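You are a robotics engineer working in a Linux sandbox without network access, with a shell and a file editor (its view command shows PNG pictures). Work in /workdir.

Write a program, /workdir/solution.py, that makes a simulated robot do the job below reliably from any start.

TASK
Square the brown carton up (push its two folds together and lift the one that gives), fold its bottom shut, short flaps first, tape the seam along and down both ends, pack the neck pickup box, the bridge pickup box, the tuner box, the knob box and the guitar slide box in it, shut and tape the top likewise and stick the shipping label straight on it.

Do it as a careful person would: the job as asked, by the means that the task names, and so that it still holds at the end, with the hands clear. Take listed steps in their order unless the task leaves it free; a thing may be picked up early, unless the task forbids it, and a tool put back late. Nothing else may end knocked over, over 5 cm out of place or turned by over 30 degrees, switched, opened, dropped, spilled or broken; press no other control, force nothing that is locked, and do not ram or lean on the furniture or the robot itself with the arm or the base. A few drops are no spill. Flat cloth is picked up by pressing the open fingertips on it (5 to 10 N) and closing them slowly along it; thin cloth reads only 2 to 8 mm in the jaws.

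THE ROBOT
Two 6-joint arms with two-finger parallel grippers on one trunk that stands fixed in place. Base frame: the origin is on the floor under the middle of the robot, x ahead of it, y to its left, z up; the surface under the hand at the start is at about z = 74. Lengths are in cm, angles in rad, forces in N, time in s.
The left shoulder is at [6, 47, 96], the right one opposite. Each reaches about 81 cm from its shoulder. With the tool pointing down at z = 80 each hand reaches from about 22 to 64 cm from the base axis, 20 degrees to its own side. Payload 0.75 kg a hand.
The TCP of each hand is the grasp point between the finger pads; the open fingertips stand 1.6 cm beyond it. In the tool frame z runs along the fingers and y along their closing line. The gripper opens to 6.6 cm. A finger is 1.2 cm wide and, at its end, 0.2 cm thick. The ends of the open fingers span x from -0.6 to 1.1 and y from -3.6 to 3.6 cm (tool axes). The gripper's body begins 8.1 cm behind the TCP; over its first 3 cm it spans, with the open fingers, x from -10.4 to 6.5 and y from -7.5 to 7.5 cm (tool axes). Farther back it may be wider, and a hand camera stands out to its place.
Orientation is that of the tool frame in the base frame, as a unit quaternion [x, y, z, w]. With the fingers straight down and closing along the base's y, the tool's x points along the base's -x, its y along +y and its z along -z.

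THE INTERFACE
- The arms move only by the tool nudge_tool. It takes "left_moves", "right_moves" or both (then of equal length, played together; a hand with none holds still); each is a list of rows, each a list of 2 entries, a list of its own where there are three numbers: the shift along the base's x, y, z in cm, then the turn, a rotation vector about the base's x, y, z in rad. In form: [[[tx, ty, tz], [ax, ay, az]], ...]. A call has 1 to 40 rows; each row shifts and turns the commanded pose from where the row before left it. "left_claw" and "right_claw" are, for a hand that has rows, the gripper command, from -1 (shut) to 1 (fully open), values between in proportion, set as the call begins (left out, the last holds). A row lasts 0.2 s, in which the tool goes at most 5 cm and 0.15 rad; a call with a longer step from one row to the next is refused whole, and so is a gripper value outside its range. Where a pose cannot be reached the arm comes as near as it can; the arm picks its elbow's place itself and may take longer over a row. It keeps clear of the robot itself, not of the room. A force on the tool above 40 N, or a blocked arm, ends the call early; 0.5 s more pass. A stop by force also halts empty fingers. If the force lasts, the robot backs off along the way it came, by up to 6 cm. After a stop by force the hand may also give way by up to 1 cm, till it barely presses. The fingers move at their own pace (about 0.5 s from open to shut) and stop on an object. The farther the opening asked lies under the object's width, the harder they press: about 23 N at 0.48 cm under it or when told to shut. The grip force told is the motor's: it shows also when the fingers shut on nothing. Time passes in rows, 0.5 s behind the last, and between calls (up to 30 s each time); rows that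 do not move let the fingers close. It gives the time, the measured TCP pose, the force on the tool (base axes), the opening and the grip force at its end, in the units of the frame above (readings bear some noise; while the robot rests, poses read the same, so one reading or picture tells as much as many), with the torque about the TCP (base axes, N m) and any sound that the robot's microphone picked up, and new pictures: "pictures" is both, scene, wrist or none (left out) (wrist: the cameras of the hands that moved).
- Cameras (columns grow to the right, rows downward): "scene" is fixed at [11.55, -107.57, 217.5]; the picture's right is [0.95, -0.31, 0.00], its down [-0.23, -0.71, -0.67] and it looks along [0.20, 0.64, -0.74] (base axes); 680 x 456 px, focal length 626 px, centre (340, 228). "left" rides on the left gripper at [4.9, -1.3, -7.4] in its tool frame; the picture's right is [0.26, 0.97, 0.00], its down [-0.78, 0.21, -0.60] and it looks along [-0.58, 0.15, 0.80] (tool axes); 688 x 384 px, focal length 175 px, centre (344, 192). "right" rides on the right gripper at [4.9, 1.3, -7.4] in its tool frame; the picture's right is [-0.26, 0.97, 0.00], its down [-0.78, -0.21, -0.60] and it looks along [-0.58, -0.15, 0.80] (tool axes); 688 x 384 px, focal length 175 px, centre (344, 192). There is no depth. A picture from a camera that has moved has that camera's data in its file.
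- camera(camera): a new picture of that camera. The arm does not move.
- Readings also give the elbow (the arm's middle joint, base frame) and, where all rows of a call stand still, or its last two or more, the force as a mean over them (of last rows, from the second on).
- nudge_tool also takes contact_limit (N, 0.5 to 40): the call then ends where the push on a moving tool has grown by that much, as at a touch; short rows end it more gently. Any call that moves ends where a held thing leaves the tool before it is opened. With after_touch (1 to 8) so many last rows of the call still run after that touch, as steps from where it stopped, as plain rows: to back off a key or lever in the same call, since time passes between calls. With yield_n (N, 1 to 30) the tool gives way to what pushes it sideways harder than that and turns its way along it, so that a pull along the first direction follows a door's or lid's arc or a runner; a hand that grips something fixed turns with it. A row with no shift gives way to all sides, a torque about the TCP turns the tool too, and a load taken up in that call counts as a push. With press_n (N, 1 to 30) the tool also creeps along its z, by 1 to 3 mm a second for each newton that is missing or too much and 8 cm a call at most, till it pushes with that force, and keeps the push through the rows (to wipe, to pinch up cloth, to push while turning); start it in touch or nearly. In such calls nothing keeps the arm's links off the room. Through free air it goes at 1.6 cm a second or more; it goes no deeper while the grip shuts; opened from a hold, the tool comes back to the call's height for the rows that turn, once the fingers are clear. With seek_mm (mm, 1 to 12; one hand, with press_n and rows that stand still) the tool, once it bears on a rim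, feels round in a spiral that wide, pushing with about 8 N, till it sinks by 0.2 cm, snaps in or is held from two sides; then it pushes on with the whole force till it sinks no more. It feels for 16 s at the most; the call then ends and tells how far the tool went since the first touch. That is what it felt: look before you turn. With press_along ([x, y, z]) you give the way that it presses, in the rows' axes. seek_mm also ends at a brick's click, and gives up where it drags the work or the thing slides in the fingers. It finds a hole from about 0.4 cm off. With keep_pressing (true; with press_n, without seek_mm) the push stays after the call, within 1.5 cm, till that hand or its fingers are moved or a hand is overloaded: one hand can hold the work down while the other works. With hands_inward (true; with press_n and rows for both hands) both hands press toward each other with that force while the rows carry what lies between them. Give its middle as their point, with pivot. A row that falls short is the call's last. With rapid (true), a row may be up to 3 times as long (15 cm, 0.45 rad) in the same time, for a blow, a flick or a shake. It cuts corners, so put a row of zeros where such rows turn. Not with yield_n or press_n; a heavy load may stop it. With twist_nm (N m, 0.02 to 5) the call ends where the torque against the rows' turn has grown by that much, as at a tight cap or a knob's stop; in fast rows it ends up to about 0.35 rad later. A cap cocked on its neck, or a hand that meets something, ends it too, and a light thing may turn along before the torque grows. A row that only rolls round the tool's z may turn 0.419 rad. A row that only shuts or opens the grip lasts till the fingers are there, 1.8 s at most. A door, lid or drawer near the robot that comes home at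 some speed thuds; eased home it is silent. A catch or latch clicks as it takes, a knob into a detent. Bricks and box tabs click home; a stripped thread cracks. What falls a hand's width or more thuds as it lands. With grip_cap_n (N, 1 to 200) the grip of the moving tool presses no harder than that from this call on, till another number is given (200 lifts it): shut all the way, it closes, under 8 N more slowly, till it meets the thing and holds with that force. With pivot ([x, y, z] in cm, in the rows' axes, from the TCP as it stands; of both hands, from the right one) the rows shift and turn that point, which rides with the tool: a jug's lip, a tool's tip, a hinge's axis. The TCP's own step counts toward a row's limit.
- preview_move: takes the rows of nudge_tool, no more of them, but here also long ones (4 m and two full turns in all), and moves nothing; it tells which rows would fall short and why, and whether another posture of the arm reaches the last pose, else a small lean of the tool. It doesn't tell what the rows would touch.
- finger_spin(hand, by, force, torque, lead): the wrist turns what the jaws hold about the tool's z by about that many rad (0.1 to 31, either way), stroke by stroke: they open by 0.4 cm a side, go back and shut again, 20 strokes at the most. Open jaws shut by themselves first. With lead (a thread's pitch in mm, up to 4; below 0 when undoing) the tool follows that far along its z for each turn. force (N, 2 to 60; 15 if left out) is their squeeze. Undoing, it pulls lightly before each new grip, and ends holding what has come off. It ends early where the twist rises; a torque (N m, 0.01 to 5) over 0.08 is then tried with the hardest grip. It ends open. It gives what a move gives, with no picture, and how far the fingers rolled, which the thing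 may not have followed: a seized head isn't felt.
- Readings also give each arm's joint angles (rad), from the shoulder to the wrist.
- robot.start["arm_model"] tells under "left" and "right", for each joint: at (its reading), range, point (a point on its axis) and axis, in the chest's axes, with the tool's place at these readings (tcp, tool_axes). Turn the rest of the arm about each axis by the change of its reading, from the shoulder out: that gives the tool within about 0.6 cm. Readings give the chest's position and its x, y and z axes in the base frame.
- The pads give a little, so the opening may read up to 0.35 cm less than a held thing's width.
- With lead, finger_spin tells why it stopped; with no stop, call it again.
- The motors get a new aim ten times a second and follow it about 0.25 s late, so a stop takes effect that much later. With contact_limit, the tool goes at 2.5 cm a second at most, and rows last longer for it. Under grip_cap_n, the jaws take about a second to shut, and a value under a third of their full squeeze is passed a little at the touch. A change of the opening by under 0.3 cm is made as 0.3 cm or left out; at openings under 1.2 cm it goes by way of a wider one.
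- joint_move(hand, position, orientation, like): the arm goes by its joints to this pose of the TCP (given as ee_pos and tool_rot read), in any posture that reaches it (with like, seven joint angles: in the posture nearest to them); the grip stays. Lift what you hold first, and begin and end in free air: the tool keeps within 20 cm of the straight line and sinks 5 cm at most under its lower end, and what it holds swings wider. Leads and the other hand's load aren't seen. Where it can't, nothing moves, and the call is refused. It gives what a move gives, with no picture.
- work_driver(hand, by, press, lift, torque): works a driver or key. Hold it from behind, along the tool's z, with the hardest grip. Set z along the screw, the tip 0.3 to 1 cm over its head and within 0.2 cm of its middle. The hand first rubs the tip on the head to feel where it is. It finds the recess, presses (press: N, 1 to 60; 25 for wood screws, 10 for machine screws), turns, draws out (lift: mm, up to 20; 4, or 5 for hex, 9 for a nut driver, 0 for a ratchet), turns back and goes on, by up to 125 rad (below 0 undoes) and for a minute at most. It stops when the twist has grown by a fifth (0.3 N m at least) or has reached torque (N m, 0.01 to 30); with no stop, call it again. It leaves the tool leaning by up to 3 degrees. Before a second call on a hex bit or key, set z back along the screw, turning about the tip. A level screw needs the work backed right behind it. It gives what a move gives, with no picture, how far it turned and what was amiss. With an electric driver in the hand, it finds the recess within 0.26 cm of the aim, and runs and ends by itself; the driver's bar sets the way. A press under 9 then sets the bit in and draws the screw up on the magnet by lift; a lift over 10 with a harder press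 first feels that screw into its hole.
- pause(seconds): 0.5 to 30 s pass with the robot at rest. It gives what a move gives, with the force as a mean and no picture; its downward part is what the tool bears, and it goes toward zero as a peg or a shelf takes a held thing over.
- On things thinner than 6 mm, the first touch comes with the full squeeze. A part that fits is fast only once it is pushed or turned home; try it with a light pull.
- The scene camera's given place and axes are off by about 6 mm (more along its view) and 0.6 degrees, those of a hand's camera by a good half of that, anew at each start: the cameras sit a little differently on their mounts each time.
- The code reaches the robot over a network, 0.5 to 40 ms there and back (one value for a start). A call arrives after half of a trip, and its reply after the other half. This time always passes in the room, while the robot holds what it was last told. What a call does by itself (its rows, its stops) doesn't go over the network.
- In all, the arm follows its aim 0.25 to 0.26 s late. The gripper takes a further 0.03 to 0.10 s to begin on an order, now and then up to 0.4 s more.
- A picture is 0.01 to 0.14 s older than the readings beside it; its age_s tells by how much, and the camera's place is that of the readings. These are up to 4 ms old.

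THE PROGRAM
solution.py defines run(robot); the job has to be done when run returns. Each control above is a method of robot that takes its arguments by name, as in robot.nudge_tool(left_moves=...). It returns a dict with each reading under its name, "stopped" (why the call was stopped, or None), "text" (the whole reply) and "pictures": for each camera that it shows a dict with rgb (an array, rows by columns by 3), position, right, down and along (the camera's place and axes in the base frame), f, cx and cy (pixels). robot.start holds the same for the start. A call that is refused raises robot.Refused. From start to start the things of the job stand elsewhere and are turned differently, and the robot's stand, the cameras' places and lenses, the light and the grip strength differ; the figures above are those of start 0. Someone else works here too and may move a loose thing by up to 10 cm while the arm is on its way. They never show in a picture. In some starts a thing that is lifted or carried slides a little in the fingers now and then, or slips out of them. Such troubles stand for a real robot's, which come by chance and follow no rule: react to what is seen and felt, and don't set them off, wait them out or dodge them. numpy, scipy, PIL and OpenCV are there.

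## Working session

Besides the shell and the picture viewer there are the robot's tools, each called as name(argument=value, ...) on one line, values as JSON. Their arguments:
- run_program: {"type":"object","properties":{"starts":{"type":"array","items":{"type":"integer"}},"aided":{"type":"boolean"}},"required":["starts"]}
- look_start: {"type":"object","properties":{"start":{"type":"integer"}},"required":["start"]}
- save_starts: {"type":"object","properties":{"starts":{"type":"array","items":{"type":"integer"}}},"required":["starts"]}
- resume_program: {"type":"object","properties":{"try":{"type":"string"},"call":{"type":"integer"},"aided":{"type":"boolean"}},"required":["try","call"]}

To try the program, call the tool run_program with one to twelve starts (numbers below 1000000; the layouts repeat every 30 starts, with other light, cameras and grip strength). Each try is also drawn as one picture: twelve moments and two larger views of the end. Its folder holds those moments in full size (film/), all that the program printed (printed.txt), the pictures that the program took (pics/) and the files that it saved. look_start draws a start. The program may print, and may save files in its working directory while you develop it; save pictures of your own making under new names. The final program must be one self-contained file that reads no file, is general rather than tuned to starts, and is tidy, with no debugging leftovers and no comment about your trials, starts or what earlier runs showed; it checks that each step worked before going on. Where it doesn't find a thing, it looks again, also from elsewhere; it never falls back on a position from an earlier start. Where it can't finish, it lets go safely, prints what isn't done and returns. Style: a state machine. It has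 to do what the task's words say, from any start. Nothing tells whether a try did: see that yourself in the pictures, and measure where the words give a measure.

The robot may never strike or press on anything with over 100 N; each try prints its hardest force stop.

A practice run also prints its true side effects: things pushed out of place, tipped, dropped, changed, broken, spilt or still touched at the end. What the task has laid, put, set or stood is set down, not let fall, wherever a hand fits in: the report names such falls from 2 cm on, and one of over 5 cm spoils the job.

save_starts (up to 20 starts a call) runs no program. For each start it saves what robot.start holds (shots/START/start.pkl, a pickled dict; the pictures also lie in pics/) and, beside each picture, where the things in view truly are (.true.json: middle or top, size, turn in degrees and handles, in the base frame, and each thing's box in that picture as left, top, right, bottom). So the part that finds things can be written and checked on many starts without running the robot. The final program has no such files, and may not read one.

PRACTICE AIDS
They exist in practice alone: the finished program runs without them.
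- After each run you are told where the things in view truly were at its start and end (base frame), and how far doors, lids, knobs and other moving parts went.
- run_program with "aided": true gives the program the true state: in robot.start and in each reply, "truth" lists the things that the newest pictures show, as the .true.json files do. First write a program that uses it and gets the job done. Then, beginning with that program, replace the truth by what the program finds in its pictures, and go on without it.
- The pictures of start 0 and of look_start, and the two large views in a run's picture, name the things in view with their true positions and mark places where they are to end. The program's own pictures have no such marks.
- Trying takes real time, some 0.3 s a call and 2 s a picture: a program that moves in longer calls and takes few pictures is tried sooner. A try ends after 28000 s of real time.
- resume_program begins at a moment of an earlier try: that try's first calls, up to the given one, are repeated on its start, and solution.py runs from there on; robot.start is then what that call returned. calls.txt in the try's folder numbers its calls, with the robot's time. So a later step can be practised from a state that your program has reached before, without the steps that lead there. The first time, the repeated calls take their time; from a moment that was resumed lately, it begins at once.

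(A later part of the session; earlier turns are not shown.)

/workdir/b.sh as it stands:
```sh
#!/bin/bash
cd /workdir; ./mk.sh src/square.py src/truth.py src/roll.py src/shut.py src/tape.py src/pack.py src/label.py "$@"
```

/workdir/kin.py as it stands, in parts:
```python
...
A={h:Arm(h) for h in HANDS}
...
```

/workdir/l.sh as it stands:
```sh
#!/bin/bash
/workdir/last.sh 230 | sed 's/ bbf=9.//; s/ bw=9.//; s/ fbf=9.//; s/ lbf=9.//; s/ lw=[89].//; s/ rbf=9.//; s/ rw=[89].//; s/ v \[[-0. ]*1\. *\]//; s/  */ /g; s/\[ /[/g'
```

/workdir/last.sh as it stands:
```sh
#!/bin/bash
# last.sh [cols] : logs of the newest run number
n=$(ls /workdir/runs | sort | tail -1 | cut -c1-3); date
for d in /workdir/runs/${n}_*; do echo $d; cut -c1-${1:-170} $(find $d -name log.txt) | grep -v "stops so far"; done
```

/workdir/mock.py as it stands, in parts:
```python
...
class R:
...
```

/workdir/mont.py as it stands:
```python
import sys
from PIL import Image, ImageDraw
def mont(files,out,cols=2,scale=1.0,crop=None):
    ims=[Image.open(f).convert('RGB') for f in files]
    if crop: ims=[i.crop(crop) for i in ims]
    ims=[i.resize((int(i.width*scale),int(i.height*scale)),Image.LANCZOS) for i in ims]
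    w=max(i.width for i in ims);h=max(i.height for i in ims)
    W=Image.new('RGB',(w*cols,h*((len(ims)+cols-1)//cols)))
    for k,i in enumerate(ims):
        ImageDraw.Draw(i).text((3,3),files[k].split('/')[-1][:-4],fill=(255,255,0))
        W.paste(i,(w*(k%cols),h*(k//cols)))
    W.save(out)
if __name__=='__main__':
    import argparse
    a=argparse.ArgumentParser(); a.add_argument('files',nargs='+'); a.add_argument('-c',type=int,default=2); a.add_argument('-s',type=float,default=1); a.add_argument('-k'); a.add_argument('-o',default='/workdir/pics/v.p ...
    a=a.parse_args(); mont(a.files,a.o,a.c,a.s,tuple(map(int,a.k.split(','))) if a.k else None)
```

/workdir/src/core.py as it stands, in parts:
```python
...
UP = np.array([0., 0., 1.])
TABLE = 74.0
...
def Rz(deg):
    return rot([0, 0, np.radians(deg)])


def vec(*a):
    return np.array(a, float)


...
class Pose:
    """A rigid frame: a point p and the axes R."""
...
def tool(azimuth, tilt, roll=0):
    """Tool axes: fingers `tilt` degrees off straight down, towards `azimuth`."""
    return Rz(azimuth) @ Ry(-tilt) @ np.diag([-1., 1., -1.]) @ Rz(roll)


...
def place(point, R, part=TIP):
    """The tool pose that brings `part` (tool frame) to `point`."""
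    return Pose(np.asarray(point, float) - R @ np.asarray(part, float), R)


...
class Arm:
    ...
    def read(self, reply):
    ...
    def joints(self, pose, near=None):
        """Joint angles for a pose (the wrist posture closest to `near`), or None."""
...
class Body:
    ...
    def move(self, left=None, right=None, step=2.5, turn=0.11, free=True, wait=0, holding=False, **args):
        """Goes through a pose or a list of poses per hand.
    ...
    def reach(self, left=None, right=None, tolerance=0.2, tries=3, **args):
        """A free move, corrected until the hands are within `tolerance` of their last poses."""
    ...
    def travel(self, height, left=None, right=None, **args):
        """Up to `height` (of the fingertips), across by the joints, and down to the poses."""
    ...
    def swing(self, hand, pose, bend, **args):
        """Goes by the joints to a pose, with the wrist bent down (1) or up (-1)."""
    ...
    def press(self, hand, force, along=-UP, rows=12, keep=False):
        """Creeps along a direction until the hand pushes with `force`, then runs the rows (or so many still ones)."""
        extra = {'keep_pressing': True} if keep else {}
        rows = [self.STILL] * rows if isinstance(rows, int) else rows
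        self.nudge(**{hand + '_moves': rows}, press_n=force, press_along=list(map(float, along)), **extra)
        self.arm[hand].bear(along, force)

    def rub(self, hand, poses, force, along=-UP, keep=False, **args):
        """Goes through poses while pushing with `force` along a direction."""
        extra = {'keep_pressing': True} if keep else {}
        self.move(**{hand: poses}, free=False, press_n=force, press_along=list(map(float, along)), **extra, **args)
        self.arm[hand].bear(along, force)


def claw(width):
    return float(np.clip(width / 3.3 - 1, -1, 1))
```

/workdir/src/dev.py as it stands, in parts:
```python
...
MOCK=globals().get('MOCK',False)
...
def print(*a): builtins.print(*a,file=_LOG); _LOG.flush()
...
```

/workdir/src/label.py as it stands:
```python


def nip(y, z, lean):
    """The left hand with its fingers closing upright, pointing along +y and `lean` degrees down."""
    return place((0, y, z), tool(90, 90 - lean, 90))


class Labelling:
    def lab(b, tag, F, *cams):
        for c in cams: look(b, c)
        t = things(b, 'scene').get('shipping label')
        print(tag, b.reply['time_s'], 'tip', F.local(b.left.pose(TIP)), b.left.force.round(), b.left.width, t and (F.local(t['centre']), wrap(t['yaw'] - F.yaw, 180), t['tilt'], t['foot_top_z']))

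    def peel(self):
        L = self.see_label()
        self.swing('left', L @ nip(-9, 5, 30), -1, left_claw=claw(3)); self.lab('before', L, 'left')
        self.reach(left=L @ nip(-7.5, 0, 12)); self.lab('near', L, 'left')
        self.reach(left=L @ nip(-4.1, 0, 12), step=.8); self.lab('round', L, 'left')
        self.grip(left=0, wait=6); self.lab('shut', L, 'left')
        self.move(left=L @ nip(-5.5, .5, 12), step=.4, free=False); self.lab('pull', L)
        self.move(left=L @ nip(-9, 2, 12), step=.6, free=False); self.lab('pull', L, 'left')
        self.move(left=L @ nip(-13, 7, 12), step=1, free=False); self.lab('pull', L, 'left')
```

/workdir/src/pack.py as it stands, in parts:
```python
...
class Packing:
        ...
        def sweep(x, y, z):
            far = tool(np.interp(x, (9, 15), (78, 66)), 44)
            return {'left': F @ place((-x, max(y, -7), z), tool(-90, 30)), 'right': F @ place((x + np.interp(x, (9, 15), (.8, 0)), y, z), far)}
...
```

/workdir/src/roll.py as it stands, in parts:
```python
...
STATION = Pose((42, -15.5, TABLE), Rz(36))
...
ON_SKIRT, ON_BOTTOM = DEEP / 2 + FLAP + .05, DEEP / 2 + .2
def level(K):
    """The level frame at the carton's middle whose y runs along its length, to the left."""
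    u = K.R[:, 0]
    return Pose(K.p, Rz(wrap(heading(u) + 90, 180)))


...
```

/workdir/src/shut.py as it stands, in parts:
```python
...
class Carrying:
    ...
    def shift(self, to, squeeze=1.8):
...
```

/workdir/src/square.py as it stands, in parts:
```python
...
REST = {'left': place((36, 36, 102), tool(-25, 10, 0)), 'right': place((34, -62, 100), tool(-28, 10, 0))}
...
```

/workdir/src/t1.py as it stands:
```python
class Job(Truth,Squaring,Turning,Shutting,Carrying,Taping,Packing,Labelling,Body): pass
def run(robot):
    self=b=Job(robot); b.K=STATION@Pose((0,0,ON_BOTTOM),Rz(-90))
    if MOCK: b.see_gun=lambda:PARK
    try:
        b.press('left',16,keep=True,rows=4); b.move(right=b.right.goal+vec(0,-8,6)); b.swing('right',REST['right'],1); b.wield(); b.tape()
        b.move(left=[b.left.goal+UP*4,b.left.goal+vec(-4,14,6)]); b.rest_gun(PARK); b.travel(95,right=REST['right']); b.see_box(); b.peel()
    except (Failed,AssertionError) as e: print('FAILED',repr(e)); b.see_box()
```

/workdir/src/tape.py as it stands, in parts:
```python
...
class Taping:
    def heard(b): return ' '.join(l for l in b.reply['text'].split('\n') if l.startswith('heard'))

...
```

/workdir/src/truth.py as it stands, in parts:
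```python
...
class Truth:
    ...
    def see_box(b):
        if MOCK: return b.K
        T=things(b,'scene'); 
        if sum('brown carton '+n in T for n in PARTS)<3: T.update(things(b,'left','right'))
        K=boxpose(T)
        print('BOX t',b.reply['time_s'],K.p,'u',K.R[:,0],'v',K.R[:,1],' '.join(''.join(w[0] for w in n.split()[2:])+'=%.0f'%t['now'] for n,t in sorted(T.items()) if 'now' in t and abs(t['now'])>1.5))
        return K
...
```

```bash
cd /workdir && sed -i "s/ b.move(right=b.right.goal+vec(0,-8,6));//" src/t1.py && ./b.sh src/t1.py; LQ="[-1.0,0.9,0.9,0,0.7,0]" RQ="[0.1,0.5,1.5,1.5,1.9,-1.5]" python3 mock.py 7
```

```text
mock ok 71 calls 159 s
```

resume_program(try="097_start7", call=464, aided=true)

```text
start 7: the program ran to its end; ended at 807 s after 94 calls; force stops 0; side effects: ship label is still touched; picture: runs/099_start7/film.png
truly, at the start (base frame, cm): neck pickup box middle [34.3, 33.8, 75.8], turned -113.0 degrees; brown carton inside top [44.3, 14.0, 82.3], turned -90.0 degrees; bridge pickup box middle [49.5, 39.4, 75.8], turned 130.0 degrees; tuner box middle [37.9, 51.3, 75.7], turned 65.0 degrees; knob box middle [52.6, 52.6, 75.3], turned -135.0 degrees; guitar slide box middle [56.0, -43.1, 75.5], turned 74.0 degrees; shipping label middle [59.3, 38.0, 81.5], turned -90.0 degrees; brown carton back bottom flap middle [39.7, -2.0, 75.1], turned to 0.0 degrees (shut 90.0, open 0.0); brown carton right bottom flap middle [40.1, -5.0, 74.5], turned to -0.0 degrees (shut 90.0, open 0.0); brown carton front bottom flap middle [39.7, 14.0, 74.2], turned to 0.0 degrees (shut 90.0, open 0.0); brown carton left bottom flap middle [40.1, 17.0, 74.8], turned to 0.0 degrees (shut 90.0, open 0.0); brown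 carton back wall middle [48.8, -2.0, 75.1], turned to 178.0 degrees (shut 90.0, open 0.0); brown carton right wall middle [48.8, -5.0, 74.5], turned to 2.0 degrees (shut 90.0, open 0.0); brown carton left wall middle [48.8, 17.0, 74.8], turned to 2.0 degrees (shut 90.0, open 0.0); brown carton back top flap middle [57.9, -2.0, 75.1], turned to 0.0 degrees (shut 90.0, open 0.0); brown carton right top flap middle [57.5, -5.0, 74.5], turned to -0.0 degrees (shut 90.0, open 0.0)
truly, at the end (base frame, cm): brown carton middle [48.9, -11.9, 79.2], turned -54.0 degrees; shipping label middle [49.8, 38.1, 86.2], turned -89.0 degrees; label feeder middle [61.9, 38.0, 77.7], turned -90.0 degrees; red tape gun middle [52.2, -64.0, 76.9], turned -49.0 degrees; brown carton right wall middle [48.7, -25.8, 79.2], turned to 89.6 degrees (shut 90.0, open 0.0); brown carton right top flap middle [46.3, -22.5, 83.9], turned to 90.0 degrees (shut 90.0, open 0.0)
truly, parts that move: brown carton back bottom flap turns from 90 (shut) to 0 (open) degrees: 0 at the start, 0 to 0 on the way, 0 at the end; brown carton right bottom flap turns from 90 (shut) to 0 (open) degrees: -0 at the start, -0 to -0 on the way, -0 at the end; brown carton front bottom flap turns from 90 (shut) to 0 (open) degrees: 0 at the start, 0 to 0 on the way, 0 at the end; brown carton left bottom flap turns from 90 (shut) to 0 (open) degrees: 0 at the start, 0 to 0 on the way, 0 at the end; brown carton back wall turns from 90 (shut) to 0 (open) degrees: 178 at the start, 90.4 to 178 on the way, 90.4 at the end; brown carton right wall turns from 90 (shut) to 0 (open) degrees: 2 at the start, 2 to 89.6 on the way, 89.6 at the end; brown carton left wall turns from 90 (shut) to 0 (open) degrees: 2 at the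 start, 2 to 89.6 on the way, 89.6 at the end; brown carton back top flap turns from 90 (shut) to 0 (open) degrees: 0 at the start, 0 to 90.3 on the way, 90.1 at the end
```

```bash
cd /workdir && ./l.sh
```

```text
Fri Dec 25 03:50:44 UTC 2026
/workdir/runs/099_start7
gun r tip [48.63 -62.2 75.01] F [-5. 0. 4.] w 2.21
BOX t 680.3 [42.2 -16.61 79.21] u [0.58 -0.81 0. ] btf=90 ftf=90 ltf=90 rtf=90
up t 685.7 roller [-0.97 -18.47 9.41] L=-45 F [-12. 4. -4.] w 2.17 true [1.06 -18.8 9.17] L=-43
before t 688.0 roller [-1.83 -15.14 0.46] L=-52 F [-10. 2. -0.] w 2.17 true [0.91 -15.31 0.59] L=-51
 TXT ['heard: rip']
wall t 693.1 roller [-2.46 -12.43 0.15] L=-50 F [14. -7. -10.] w 2.17 true [0.15 -12.65 0.31] L=-49
 TXT ['heard: rip']
 TXT ['heard: rip']
over t 703.6 roller [-2.11 -6.8 8.44] L=-18 F [11. 1. -4.] w 2.19 true [0.33 -7.56 8.07] L=-15
 TXT ['heard: rip']
 TXT ['heard: rip, rip, rip']
along t 712.0 roller [-1.55 -2.01 6.54] L=-16 F [7. 1. 4.] w 2.17 true [0.58 -2.23 6.57] L=-14
BOX t 715.2 [42.22 -16.71 79.21] u [0.58 -0.81 0. ] btf=90 ftf=90 ltf=90 rtf=90
 l tip [4.82 7.48 6.45] F [15. -13. -5.] w 0.0
BOX t 720.4 [42.22 -16.71 79.21] u [0.58 -0.81 0. ] btf=90 ftf=90 ltf=90 rtf=90
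 l tip [4.66 6.53 5.82] F [-0. 1. 14.] w 0.0
 TXT ['heard: rip, rip, rip']
 TXT ['heard: rip, rip']
along t 733.7 roller [-1.21 7.64 6.32] L=11 F [-1. -7. 3.] w 2.17 true [1.08 6.26 6.53] L=13
 TXT ['heard: rip, rip']
edge 10.0 [0.7 10.02 6.43]
edge 10.6 [-0.25 12.47 5.65]
edge t 739.8 roller [-2.34 13.86 5.44] L=7 F [-2. -2. 0.] w 2.17 true [-0.72 12.09 5.7 ] L=11
round t 748.4 roller [-1.19 15.6 4.47] L=58 F [0. -14. -2.] w 2.17 true [0.86 14.59 5.68] L=61
BOX t 748.4 [42.22 -16.71 79.21] u [0.58 -0.81 0. ] btf=90 ftf=90 ltf=90 rtf=90
 TXT ['heard: rip']
wall t 752.9 roller [-2.04 13.4 2.84] L=56 F [-2. 18. -9.] w 2.19 true [-0. 12.44 3.96] L=59
 TXT ['heard: rip, rip, snap, rip']
down t 757.3 roller [-1.41 12.72 -1.02] L=56 F [-4. 5. -2.] w 2.23 true [0.47 12.54 -0.58] L=55
BOX t 757.3 [42.22 -16.71 79.21] u [0.58 -0.81 0. ] btf=90 ftf=90 ltf=90 rtf=90
 l tip [4.61 6.28 5.83] F [-1. 1. 17.] w 0.0
 TXT ['heard: snap']
heard: snap
away t 767.2 roller [-1.85 -18.24 10.12] L=-45 F [-12. 3. -3.] w 2.19 true [-0.05 -18.27 10.09] L=-44
lay r tip [48.67 -62.57 76.13] F [-6. 3. 4.] w 2.17
BOX t 790.2 [42.22 -16.71 79.21] u [0.58 -0.81 0. ] btf=90 ftf=90 ltf=90 rtf=90
before 795.8 tip [0.27 -8.82 5.2 ] [7. -2. -7.] 3.0 (array([0., 0., 0.]), -1.4210854715202004e-14, 0, [81.4, 81.6])
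near 797.0 tip [0.02 -7.45 0.19] [-3. 1. 4.] 3.0 (array([0., 0., 0.]), -1.4210854715202004e-14, 0, [81.4, 81.6])
round 799.3 tip [-0.07 -4.05 0.15] [-2. 0. -8.] 3.0 (array([0., 0., 0.]), -1.4210854715202004e-14, 0, [81.4, 81.6])
shut 801.2 tip [-0.05 -3.82 0.68] [-8. 1. -2.] 0.0 (array([0. , 0.1, 0.4]), -1.4210854715202004e-14, 0, [81.5, 82.3])
pull 802.6 tip [-0.17 -5.29 0.72] [6. -0. -8.] 0.0 (array([-0.2, -1.4, 0.4]), -1.4210854715202004e-14, 2, [81.4, 82.4])
pull 804.8 tip [0.03 -8.95 2.05] [3. -0. -10.] 0.0 (array([-0. , -5.1, 1.2]), 0.9999999999999858, 12, [81.5, 83.8])
pull 806.7 tip [-0.09 -12.91 6.92] [4. -0. -9.] 0.0 (array([-0.1, -9.5, 4.7]), 0.9999999999999858, 28, [83.8, 88.6])
```

```bash
cd /workdir && python3 mont.py $(ls runs/099_start7/pics/*left.png | tail -6) -c 2 -o pics/v2.png; python3 mont.py $(ls runs/099_start7/pics/*scene.png | tail -2) -c 2 -s 2.6 -k 230,100,490,340
```

```text
(no output)
```

View /workdir/pics/v.png

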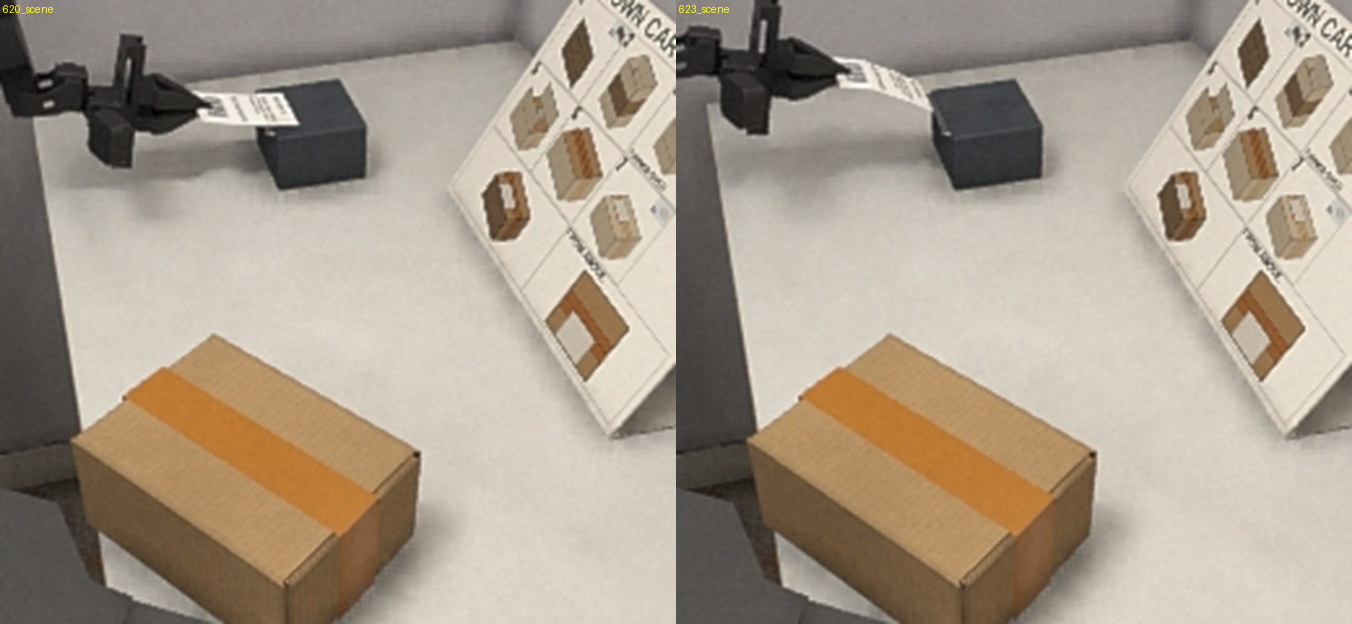

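View /workdir/pics/v2.png

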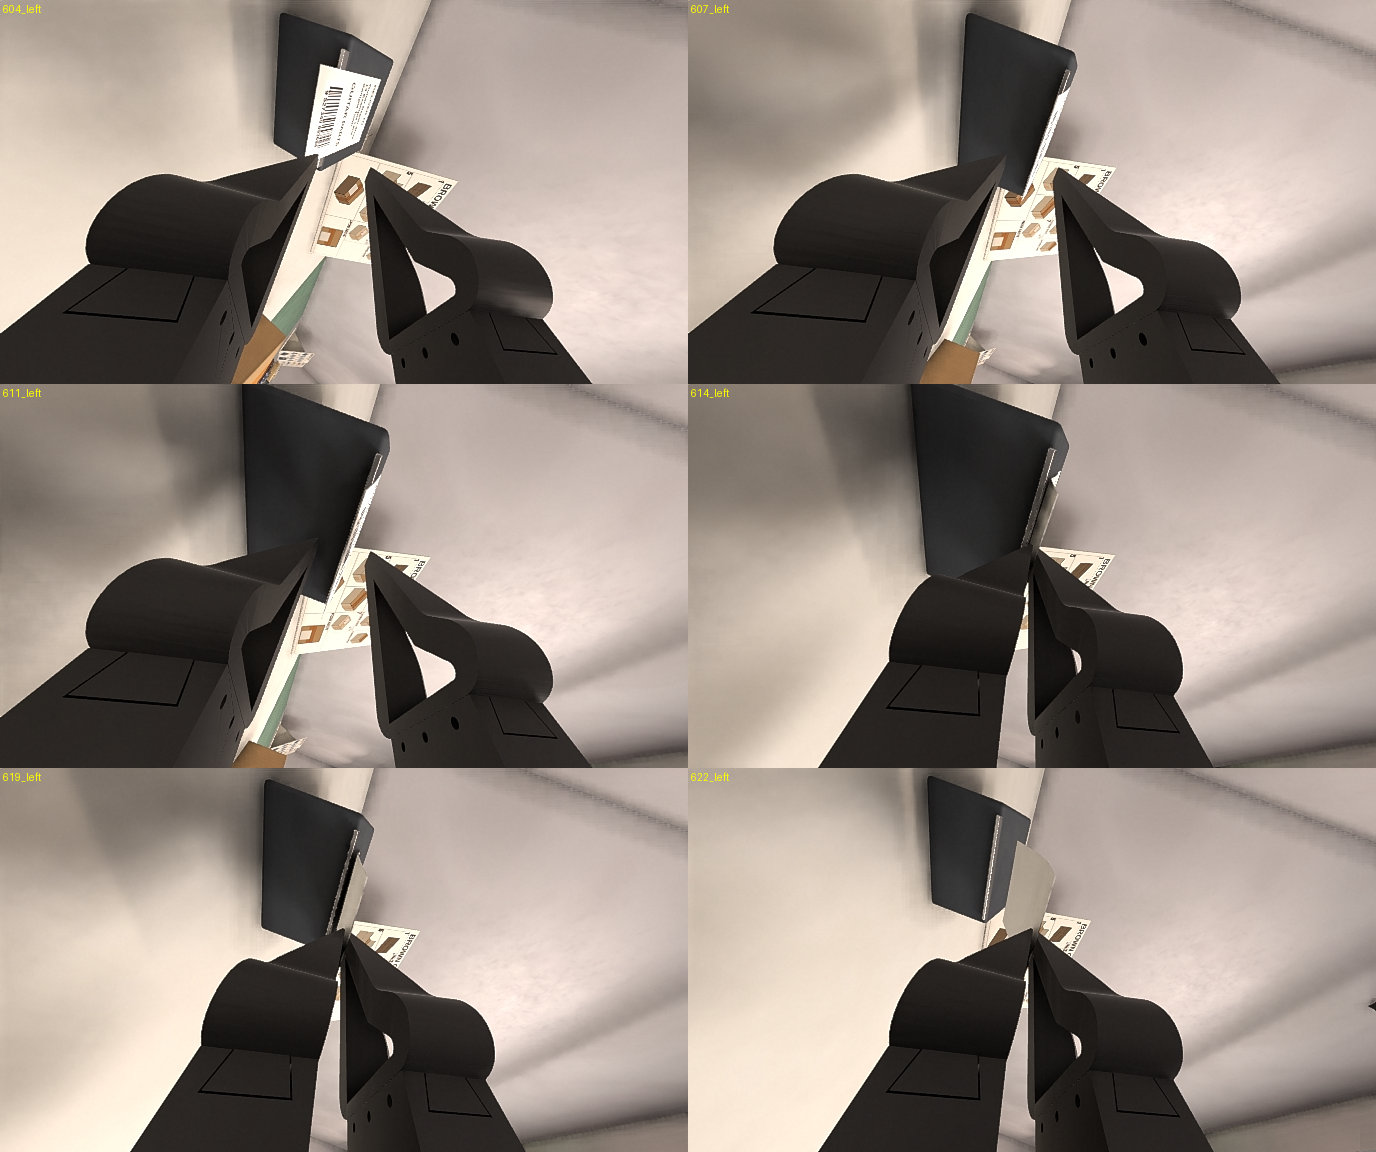

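```bash
cd /workdir && python3 - <<'E'
from PIL import Image
import glob
a=Image.open('runs/092_start7/pics/318_left.png').crop((230,240,410,384)).resize((900,720),Image.LANCZOS).rotate(180)
fs=sorted(glob.glob('runs/099_start7/pics/*left.png')); print(fs)
b=Image.open(fs[-7]); c=Image.open('runs/093_start7/pics/337_left.png').crop((200,230,400,384)).resize((600,462),Image.LANCZOS).rotate(180)
W=Image.new('RGB',(1600,850)); W.paste(a,(0,0)); W.paste(b,(905,0)); W.paste(c,(905,386)); W.save('pics/v.png')
E
tail -22 runs/099_start7/calls.txt | tr '\n' ';'
```

```text
['runs/099_start7/pics/539_left.png', 'runs/099_start7/pics/544_left.png', 'runs/099_start7/pics/555_left.png', 'runs/099_start7/pics/561_left.png', 'runs/099_start7/pics/589_left.png', 'runs/099_start7/pics/604_left.png', 'runs/099_start7/pics/607_left.png', 'runs/099_start7/pics/611_left.png', 'runs/099_start7/pics/614_left.png', 'runs/099_start7/pics/619_left.png', 'runs/099_start7/pics/622_left.png']
537 794.3 s joint_move;538 795.8 s nudge_tool;539 795.8 s camera;540 795.9 s camera;541 797.0 s nudge_tool;542 797.0 s camera;543 797.0 s camera;544 798.5 s nudge_tool;545 799.3 s nudge_tool;546 799.3 s camera;547 799.3 s camera;548 801.2 s nudge_tool;549 801.2 s camera;550 801.3 s camera;551 802.6 s nudge_tool;552 802.6 s camera;553 804.8 s nudge_tool;554 804.8 s camera;555 804.8 s camera;556 806.7 s nudge_tool;557 806.7 s camera;558 806.7 s camera;
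```

View /workdir/pics/v.png

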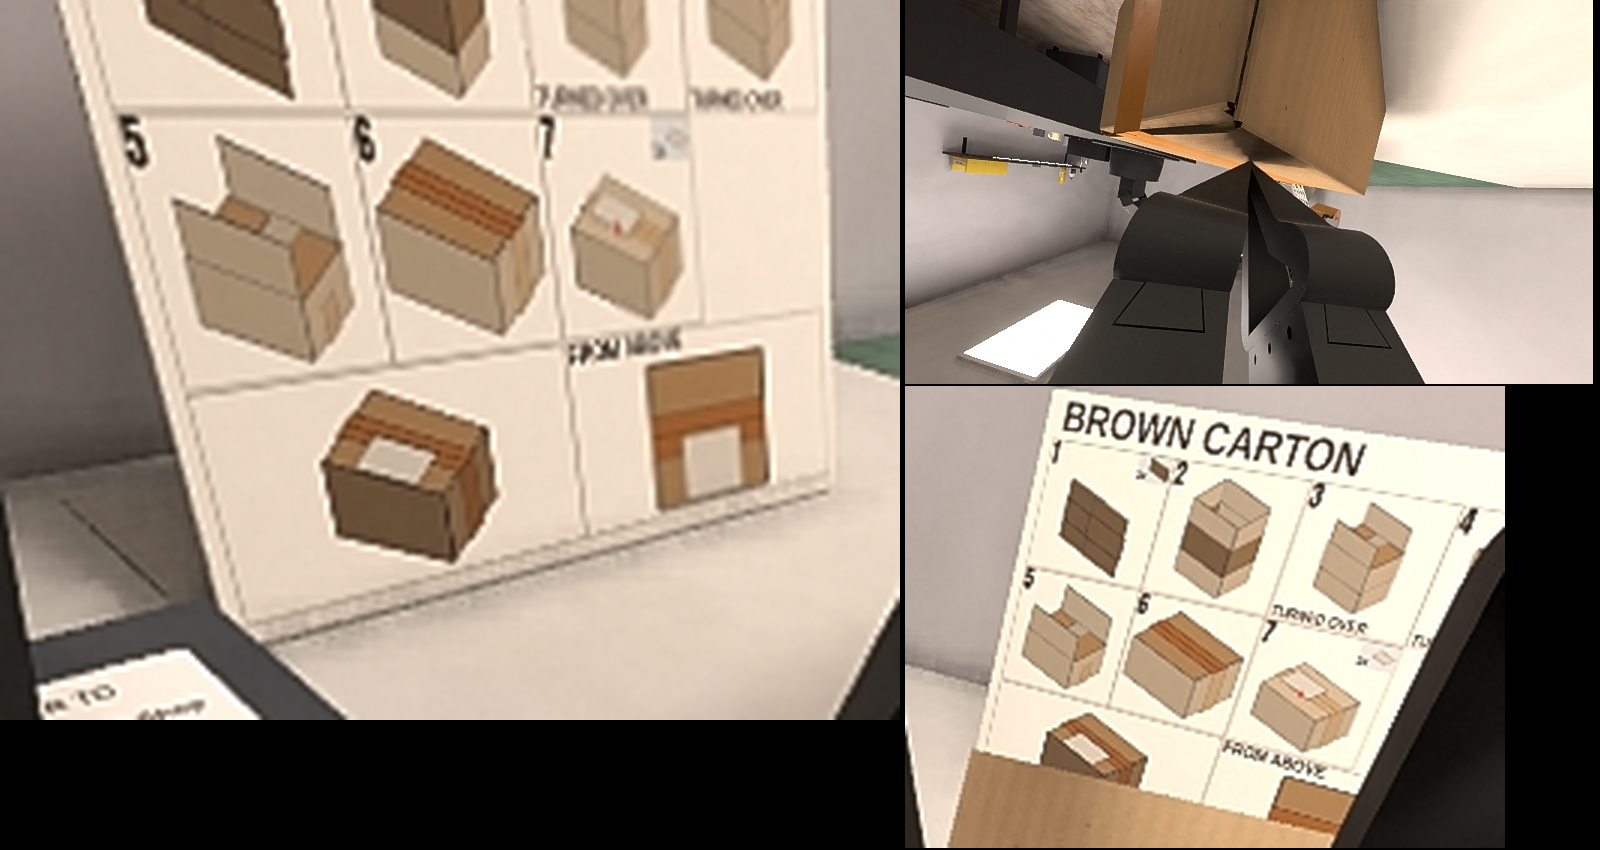

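View /workdir/runs/099_start7/film.png

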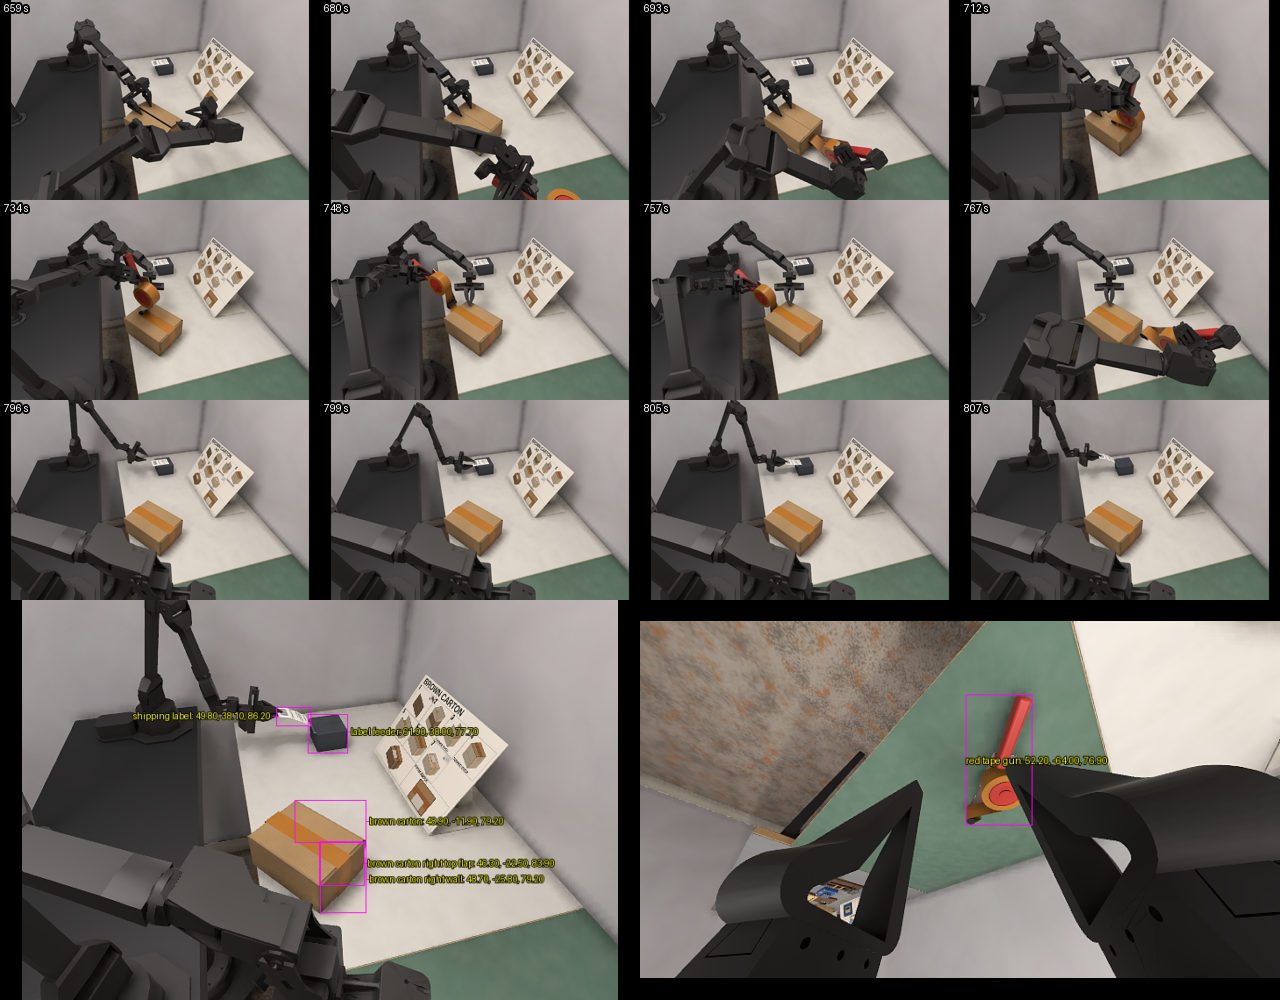

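```bash
cd /workdir && cat >> src/label.py <<'E'

    def stick(self):
        F = level(self.see_box()); X = -3.6
        arc = lambda a, lean=22: F @ Pose((X, 0, 5.2), Rz(180)) @ nip(5.7 - 9.85 * np.cos(np.radians(a)), 9.85 * np.sin(np.radians(a)), lean)
        self.move(left=self.left.goal + UP * 6)
        self.swing('left', arc(38) + UP * 3, -1); self.lab('over', F, 'left')
        self.reach(left=arc(38) + UP * 1); self.lab('over', F)
        self.move(left=arc(30), step=.6); self.lab(30, F)
        self.move(left=arc(18), step=.6); self.lab(18, F)
        self.move(left=[arc(10), arc(4)], step=.6); self.lab(4, F, 'left')
        dab = lambda x, y, z=5.4: F @ place((X + x, y, z), tool(75, 40))
        self.travel(92, right=dab(0, -3, 7), right_claw=-1); self.lab('right', F, 'right')
        self.press('right', 8, keep=True); self.lab('pressed', F); print(self.heard())
        self.move(left=arc(4) + UP * .5, left_claw=claw(1.2), wait=3); self.lab('open', F, 'right')
        self.move(left=arc(4) + UP * .6 + F.R[:, 1] * 4, step=.6); self.lab('out', F, 'right')
        self.move(left=self.left.goal + F.R @ vec(0, 8, 6)); self.lab('away', F, 'right', 'left')
        self.rub('right', dab(0, 5), 6, step=.5); self.lab('rubbed', F)
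        self.move(right=[dab(0, 4, 8), dab(0, -10, 14)]); self.lab('done', F, 'right')
        self.travel(95, right=REST['right']); self.lab('done', F); self.see_box()
E
cat > src/t1.py <<'E'
class Job(Truth,Squaring,Turning,Shutting,Carrying,Taping,Packing,Labelling,Body): pass
def run(robot):
    self=b=Job(robot); b.K=STATION@Pose((0,0,ON_BOTTOM),Rz(-90))
    if MOCK: b.peel()
    try:
        b.stick()
    except (Failed,AssertionError) as e: print('FAILED',repr(e)); b.see_box()
E
./b.sh src/t1.py; LQ="[-1.0,0.9,0.9,0,0.7,0]" RQ="[-0.5,0,1.7,0,1.2,0]" python3 mock.py 7
```

```text
mock: fast joint left ['stick:886', 'swing:292'] [39.86 16.26 82.78] [-0.73  0.33  2.12 -0.16  0.1   1.59]
mock ok 34 calls 65 s
```

```bash
cd /workdir && cat > /tmp/s.py <<'E'
exec(open('/workdir/kin.py').read())
nip=lambda y,z,lean: place((0, y, z), tool(90, 90 - lean, 90))
for F in (Pose((42,-16,79.25),Rz(36)),Pose((42,8,79.25),Rz(15)),Pose((42,8,79.25),Rz(0))):
  for lean in (12,22,30,40):
    print(lean,[A['left'].joints(F@Pose((-3.6,0,5.2),Rz(180))@nip(y,z,lean),vec(0,0,0,0,1,0)) for y,z in ((-2,9),(-4,.5))])
for p,yaw in (((59,38),-90),((49,47),-105),((62,34),-52),((62,40),-119),((64,43),-90)):
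    print(p,[A['left'].joints(Pose((*p,81.5),Rz(yaw))@nip(y,z,l),vec(0,0,0,0,-1,0)) for y,z,l in ((-4,0,12),(-13,7,12))])
E
python3 /tmp/s.py
```

```text
12 [array([-1.18,  0.76,  1.37, -0.61, -0.41,  2.09]), array([-1.19,  0.88,  1.46, -0.43, -0.6 ,  1.88])]
22 [array([-1.17,  0.73,  1.29,  1.8 ,  0.22, -0.33]), array([-1.18,  0.83,  1.42,  2.46,  0.36, -1.02])]
30 [array([-1.17,  0.73,  1.18,  0.8 ,  0.27,  0.68]), array([-1.18,  0.81,  1.35,  1.82,  0.21, -0.37])]
40 [array([-1.16,  0.78,  0.98,  0.32,  0.54,  1.15]), array([-1.17,  0.82,  1.21,  0.61,  0.3 ,  0.84])]
12 [array([-0.59,  0.31,  2.24,  0.92, -0.94,  1.1 ]), array([-0.55,  0.57,  2.27, -2.31,  1.15, -1.8 ])]
22 [array([-0.61,  0.23,  2.19,  1.13, -0.72,  0.86]), array([-0.57,  0.46,  2.26,  0.92, -0.89,  1.2 ])]
30 [array([-0.64,  0.18,  2.12,  1.41, -0.58,  0.57]), array([-0.6 ,  0.38,  2.23,  1.06, -0.7 ,  1.03])]
40 [array([-0.68,  0.16,  2.02,  1.93, -0.5 ,  0.04]), array([-0.64,  0.33,  2.16,  1.4 , -0.5 ,  0.66])]
12 [array([-0.46,  0.4 ,  2.07, -1.8 ,  1.12, -2.24]), array([-0.41,  0.63,  2.08, -1.86,  1.21, -1.99])]
22 [array([-0.49,  0.32,  2.03, -1.62,  0.96, -2.44]), array([-0.44,  0.53,  2.08, -1.75,  1.02, -2.14])]
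30 [array([-0.52,  0.27,  1.99,  1.72, -0.87,  0.49]), array([-0.47,  0.46,  2.06, -1.61,  0.88, -2.3 ])]
40 [array([-0.57,  0.24,  1.91,  2.02, -0.8 ,  0.18]), array([-0.52,  0.4 ,  2.02,  1.78, -0.75,  0.56])]
(59, 38) [array([-0.32,  0.69,  2.26, -0.34, -1.18,  1.64]), array([-0.46,  0.33,  2.62, -0.48, -1.19,  1.66])]
(49, 47) [array([ 0.32,  0.67,  2.59,  0.57, -1.46,  1.64]), array([ 0.71,  0.3 ,  2.89,  0.96, -1.39,  1.61])]
(62, 34) [array([-0.67,  0.92,  1.54, -1.52, -1.26,  2.26]), array([-0.86,  0.72,  1.66, -1.69, -1.39,  2.35])]
(62, 40) [array([ 0.15,  0.73,  2.08,  0.73, -1.1 ,  1.35]), array([ 0.34,  0.41,  2.38,  0.94, -1.14,  1.28])]
(64, 43) [array([-0.13,  0.72,  2.12, -0.14, -1.06,  1.61]), array([-0.18,  0.36,  2.51, -0.19, -1.1 ,  1.62])]
```

```bash
cd /workdir && grep -n "790" runs/099_start7/calls.txt; python3 - <<'E'
s=open('src/label.py').read()
s=s.replace("self.swing('left', L @ nip(-9, 5, 30), -1, left_claw=claw(3)); self.lab('before', L, 'left')","self.swing('left', L @ nip(-9, 6, 25), -1, left_claw=claw(3))")
s=s.replace("; self.lab('near', L, 'left')","").replace("; self.lab('round', L, 'left')","").replace("; self.lab('shut', L, 'left')","").replace("; self.lab('pull', L, 'left')\n        self.move(left=L @ nip(-13","\n        self.move(left=L @ nip(-13").replace("; self.lab('pull', L)\n","\n")
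s=s.replace("        self.move(left=self.left.goal + UP * 6)\n","        self.move(left=self.left.goal + UP * 4)\n")
s=s.replace("self.swing('left', arc(38) + UP * 3, -1)","self.sweep('left', self.left.joints(self.left.goal, self.left.q), self.left.joints(arc(38) + UP * 3, vec(0, 0, 0, 1, -1, 1)))")
open('src/label.py','w').write(s)
E
cat > src/t1.py <<'E'
class Job(Truth,Squaring,Turning,Shutting,Carrying,Taping,Packing,Labelling,Body): pass
def run(robot):
    self=b=Job(robot); b.K=STATION@Pose((0,0,ON_BOTTOM),Rz(-90))
    try:
        b.shift(Pose((42,10,TABLE),Rz(20))); b.swing('right',REST['right'],1); b.peel(); b.stick()
    except (Failed,AssertionError) as e: print('FAILED',repr(e)); b.see_box()
E
./b.sh src/t1.py; LQ="[-1.0,0.5,0.9,0,0.7,0]" RQ="[-0.5,0,1.7,0,1.2,0]" python3 mock.py 7
```

```text
533:533 790.2 s nudge_tool
534:534 790.2 s camera
535:535 790.2 s camera
mock ok 42 calls 87 s
```

resume_program(try="099_start7", call=534, aided=true)

```text
start 7: the program ran to its end; ended at 817 s after 15 calls; force stops 1, the hardest at 40 N; side effects: ship carton left is still touched; picture: runs/100_start7/film.png
truly, at the start (base frame, cm): neck pickup box middle [34.3, 33.8, 75.8], turned -113.0 degrees; brown carton inside top [44.3, 14.0, 82.3], turned -90.0 degrees; bridge pickup box middle [49.5, 39.4, 75.8], turned 130.0 degrees; tuner box middle [37.9, 51.3, 75.7], turned 65.0 degrees; knob box middle [52.6, 52.6, 75.3], turned -135.0 degrees; guitar slide box middle [56.0, -43.1, 75.5], turned 74.0 degrees; shipping label middle [59.3, 38.0, 81.5], turned -90.0 degrees; brown carton back bottom flap middle [39.7, -2.0, 75.1], turned to 0.0 degrees (shut 90.0, open 0.0); brown carton right bottom flap middle [40.1,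 -5.0, 74.5], turned to -0.0 degrees (shut 90.0, open 0.0); brown carton front bottom flap middle [39.7, 14.0, 74.2], turned to 0.0 degrees (shut 90.0, open 0.0); brown carton left bottom flap middle [40.1, 17.0, 74.8], turned to 0.0 degrees (shut 90.0, open 0.0); brown carton back wall middle [48.8, -2.0, 75.1], turned to 178.0 degrees (shut 90.0, open 0.0); brown carton right wall middle [48.8, -5.0, 74.5], turned to 2.0 degrees (shut 90.0, open 0.0); brown carton left wall middle [48.8, 17.0, 74.8], turned to 2.0 degrees (shut 90.0, open 0.0); brown carton back top flap middle [57.9, -2.0, 75.1], turned to 0.0 degrees (shut 90.0, open 0.0); brown carton right top flap middle [57.5, -5.0, 74.5], turned to -0.0 degrees (shut 90.0, open 0.0)
truly, at the end (base frame, cm): brown carton middle [51.2, 12.0, 79.2], turned -69.0 degrees; guitar slide box middle [45.3, 7.4, 79.7], turned 23.0 degrees; shipping label middle [59.3, 38.0, 81.5], turned -90.0 degrees; brown carton right wall middle [47.5, -1.4, 79.2], turned to 89.6 degrees (shut 90.0, open 0.0); brown carton left wall middle [39.7, 19.5, 79.2], turned to 89.7 degrees (shut 90.0, open 0.0); brown carton left top flap middle [41.1, 15.7, 83.9], turned to 89.9 degrees (shut 90.0, open 0.0); brown carton right top flap middle [46.1, 2.4, 83.9], turned to 89.9 degrees (shut 90.0, open 0.0); brown carton right bottom flap middle [46.1, 2.4, 74.5], turned to 89.7 degrees (shut 90.0, open 0.0); brown carton back top flap middle [39.8, 7.6, 84.3], turned to 90.0 degrees (shut 90.0, open 0.0); brown carton front top flap middle [47.4, 10.5, 84.3], turned to 90.2 degrees (shut 90.0, open 0.0); brown carton back wall middle [36.0, 6.1, 79.3], turned to 90.4 degrees (shut 90.0, open 0.0); brown carton front bottom flap middle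 [47.4, 10.5, 74.2], turned to 90.0 degrees (shut 90.0, open 0.0); label feeder middle [61.9, 38.0, 77.7], turned -90.0 degrees; carton leaflet middle [85.7, 6.0, 87.3], turned -90.0 degrees
truly, parts that move: brown carton back bottom flap turns from 90 (shut) to 0 (open) degrees: 0 at the start, 0 to 0 on the way, 0 at the end; brown carton right bottom flap turns from 90 (shut) to 0 (open) degrees: -0 at the start, -0 to 89.7 on the way, 89.7 at the end; brown carton front bottom flap turns from 90 (shut) to 0 (open) degrees: 0 at the start, 0 to 90 on the way, 90 at the end; brown carton left bottom flap turns from 90 (shut) to 0 (open) degrees: 0 at the start, 0 to 0 on the way, 0 at the end; brown carton back wall turns from 90 (shut) to 0 (open) degrees: 178 at the start, 90.4 to 178 on the way, 90.4 at the end; brown carton right wall turns from 90 (shut) to 0 (open) degrees: 2 at the start, 2 to 89.6 on the way, 89.6 at the end; brown carton left wall turns from 90 (shut) to 0 (open) degrees: 2 at the start, 2 to 89.7 on the way, 89.7 at the end; brown carton back top flap turns from 90 (shut) to 0 (open) degrees: 0 at the start, 0 to 90.3 on the way, 90 at the end
```

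```bash
cd /workdir && ./l.sh
```

```text
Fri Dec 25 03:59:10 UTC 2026
/workdir/runs/100_start7
BOX t 790.2 [42.22 -16.71 79.21] u [0.58 -0.81 0. ] btf=90 ftf=90 ltf=90 rtf=90
clasp l [-0.31 10.1 2.65] [-9. 16. 5.] 1 w6.6 r [-0.54 -12.86 3.35] [20. -9. -6.] 4 w6.6
BOX t 806.4 [42.75 -18.06 79.21] u [0.58 -0.82 0. ] btf=90 ftf=90 ltf=90 rtf=90
lifted l [-0.52 10.12 4.3 ] [-1. 0. -10.] 2 w6.6 r [-0.7 -12.74 5.05] [21. -8. -12.] 3 w6.6
BOX t 807.9 [42.83 -18.31 80.12] u [0.57 -0.82 0.06] v [-0.02 0.07 1. ] btf=90 ftf=90 ltf=90 rtf=90
over l [0.32 9.96 5.81] [5. 2. -10.] 1 w6.6 r [1.52 -12.97 4.91] [-9. -16. 2.] 3 w6.6
BOX t 814.7 [43.15 8.89 80.17] u [0.37 -0.93 -0. ] v [0.11 0.04 0.99] btf=90 ftf=90 ltf=90 rtf=90
STOP stopped in row 5 (left hand): the force on the tool passed its limit at 40 N (the readings
FAILED Failed('stopped in row 5 (left hand): the force on the tool passed its limit at 40 N (the readings are from after the stop); the commanded pose is now the measured one')
BOX t 816.7 [43.61 9.04 79.23] u [0.35 -0.94 0. ] btf=90 ftf=90 ltf=90 rtf=90
```

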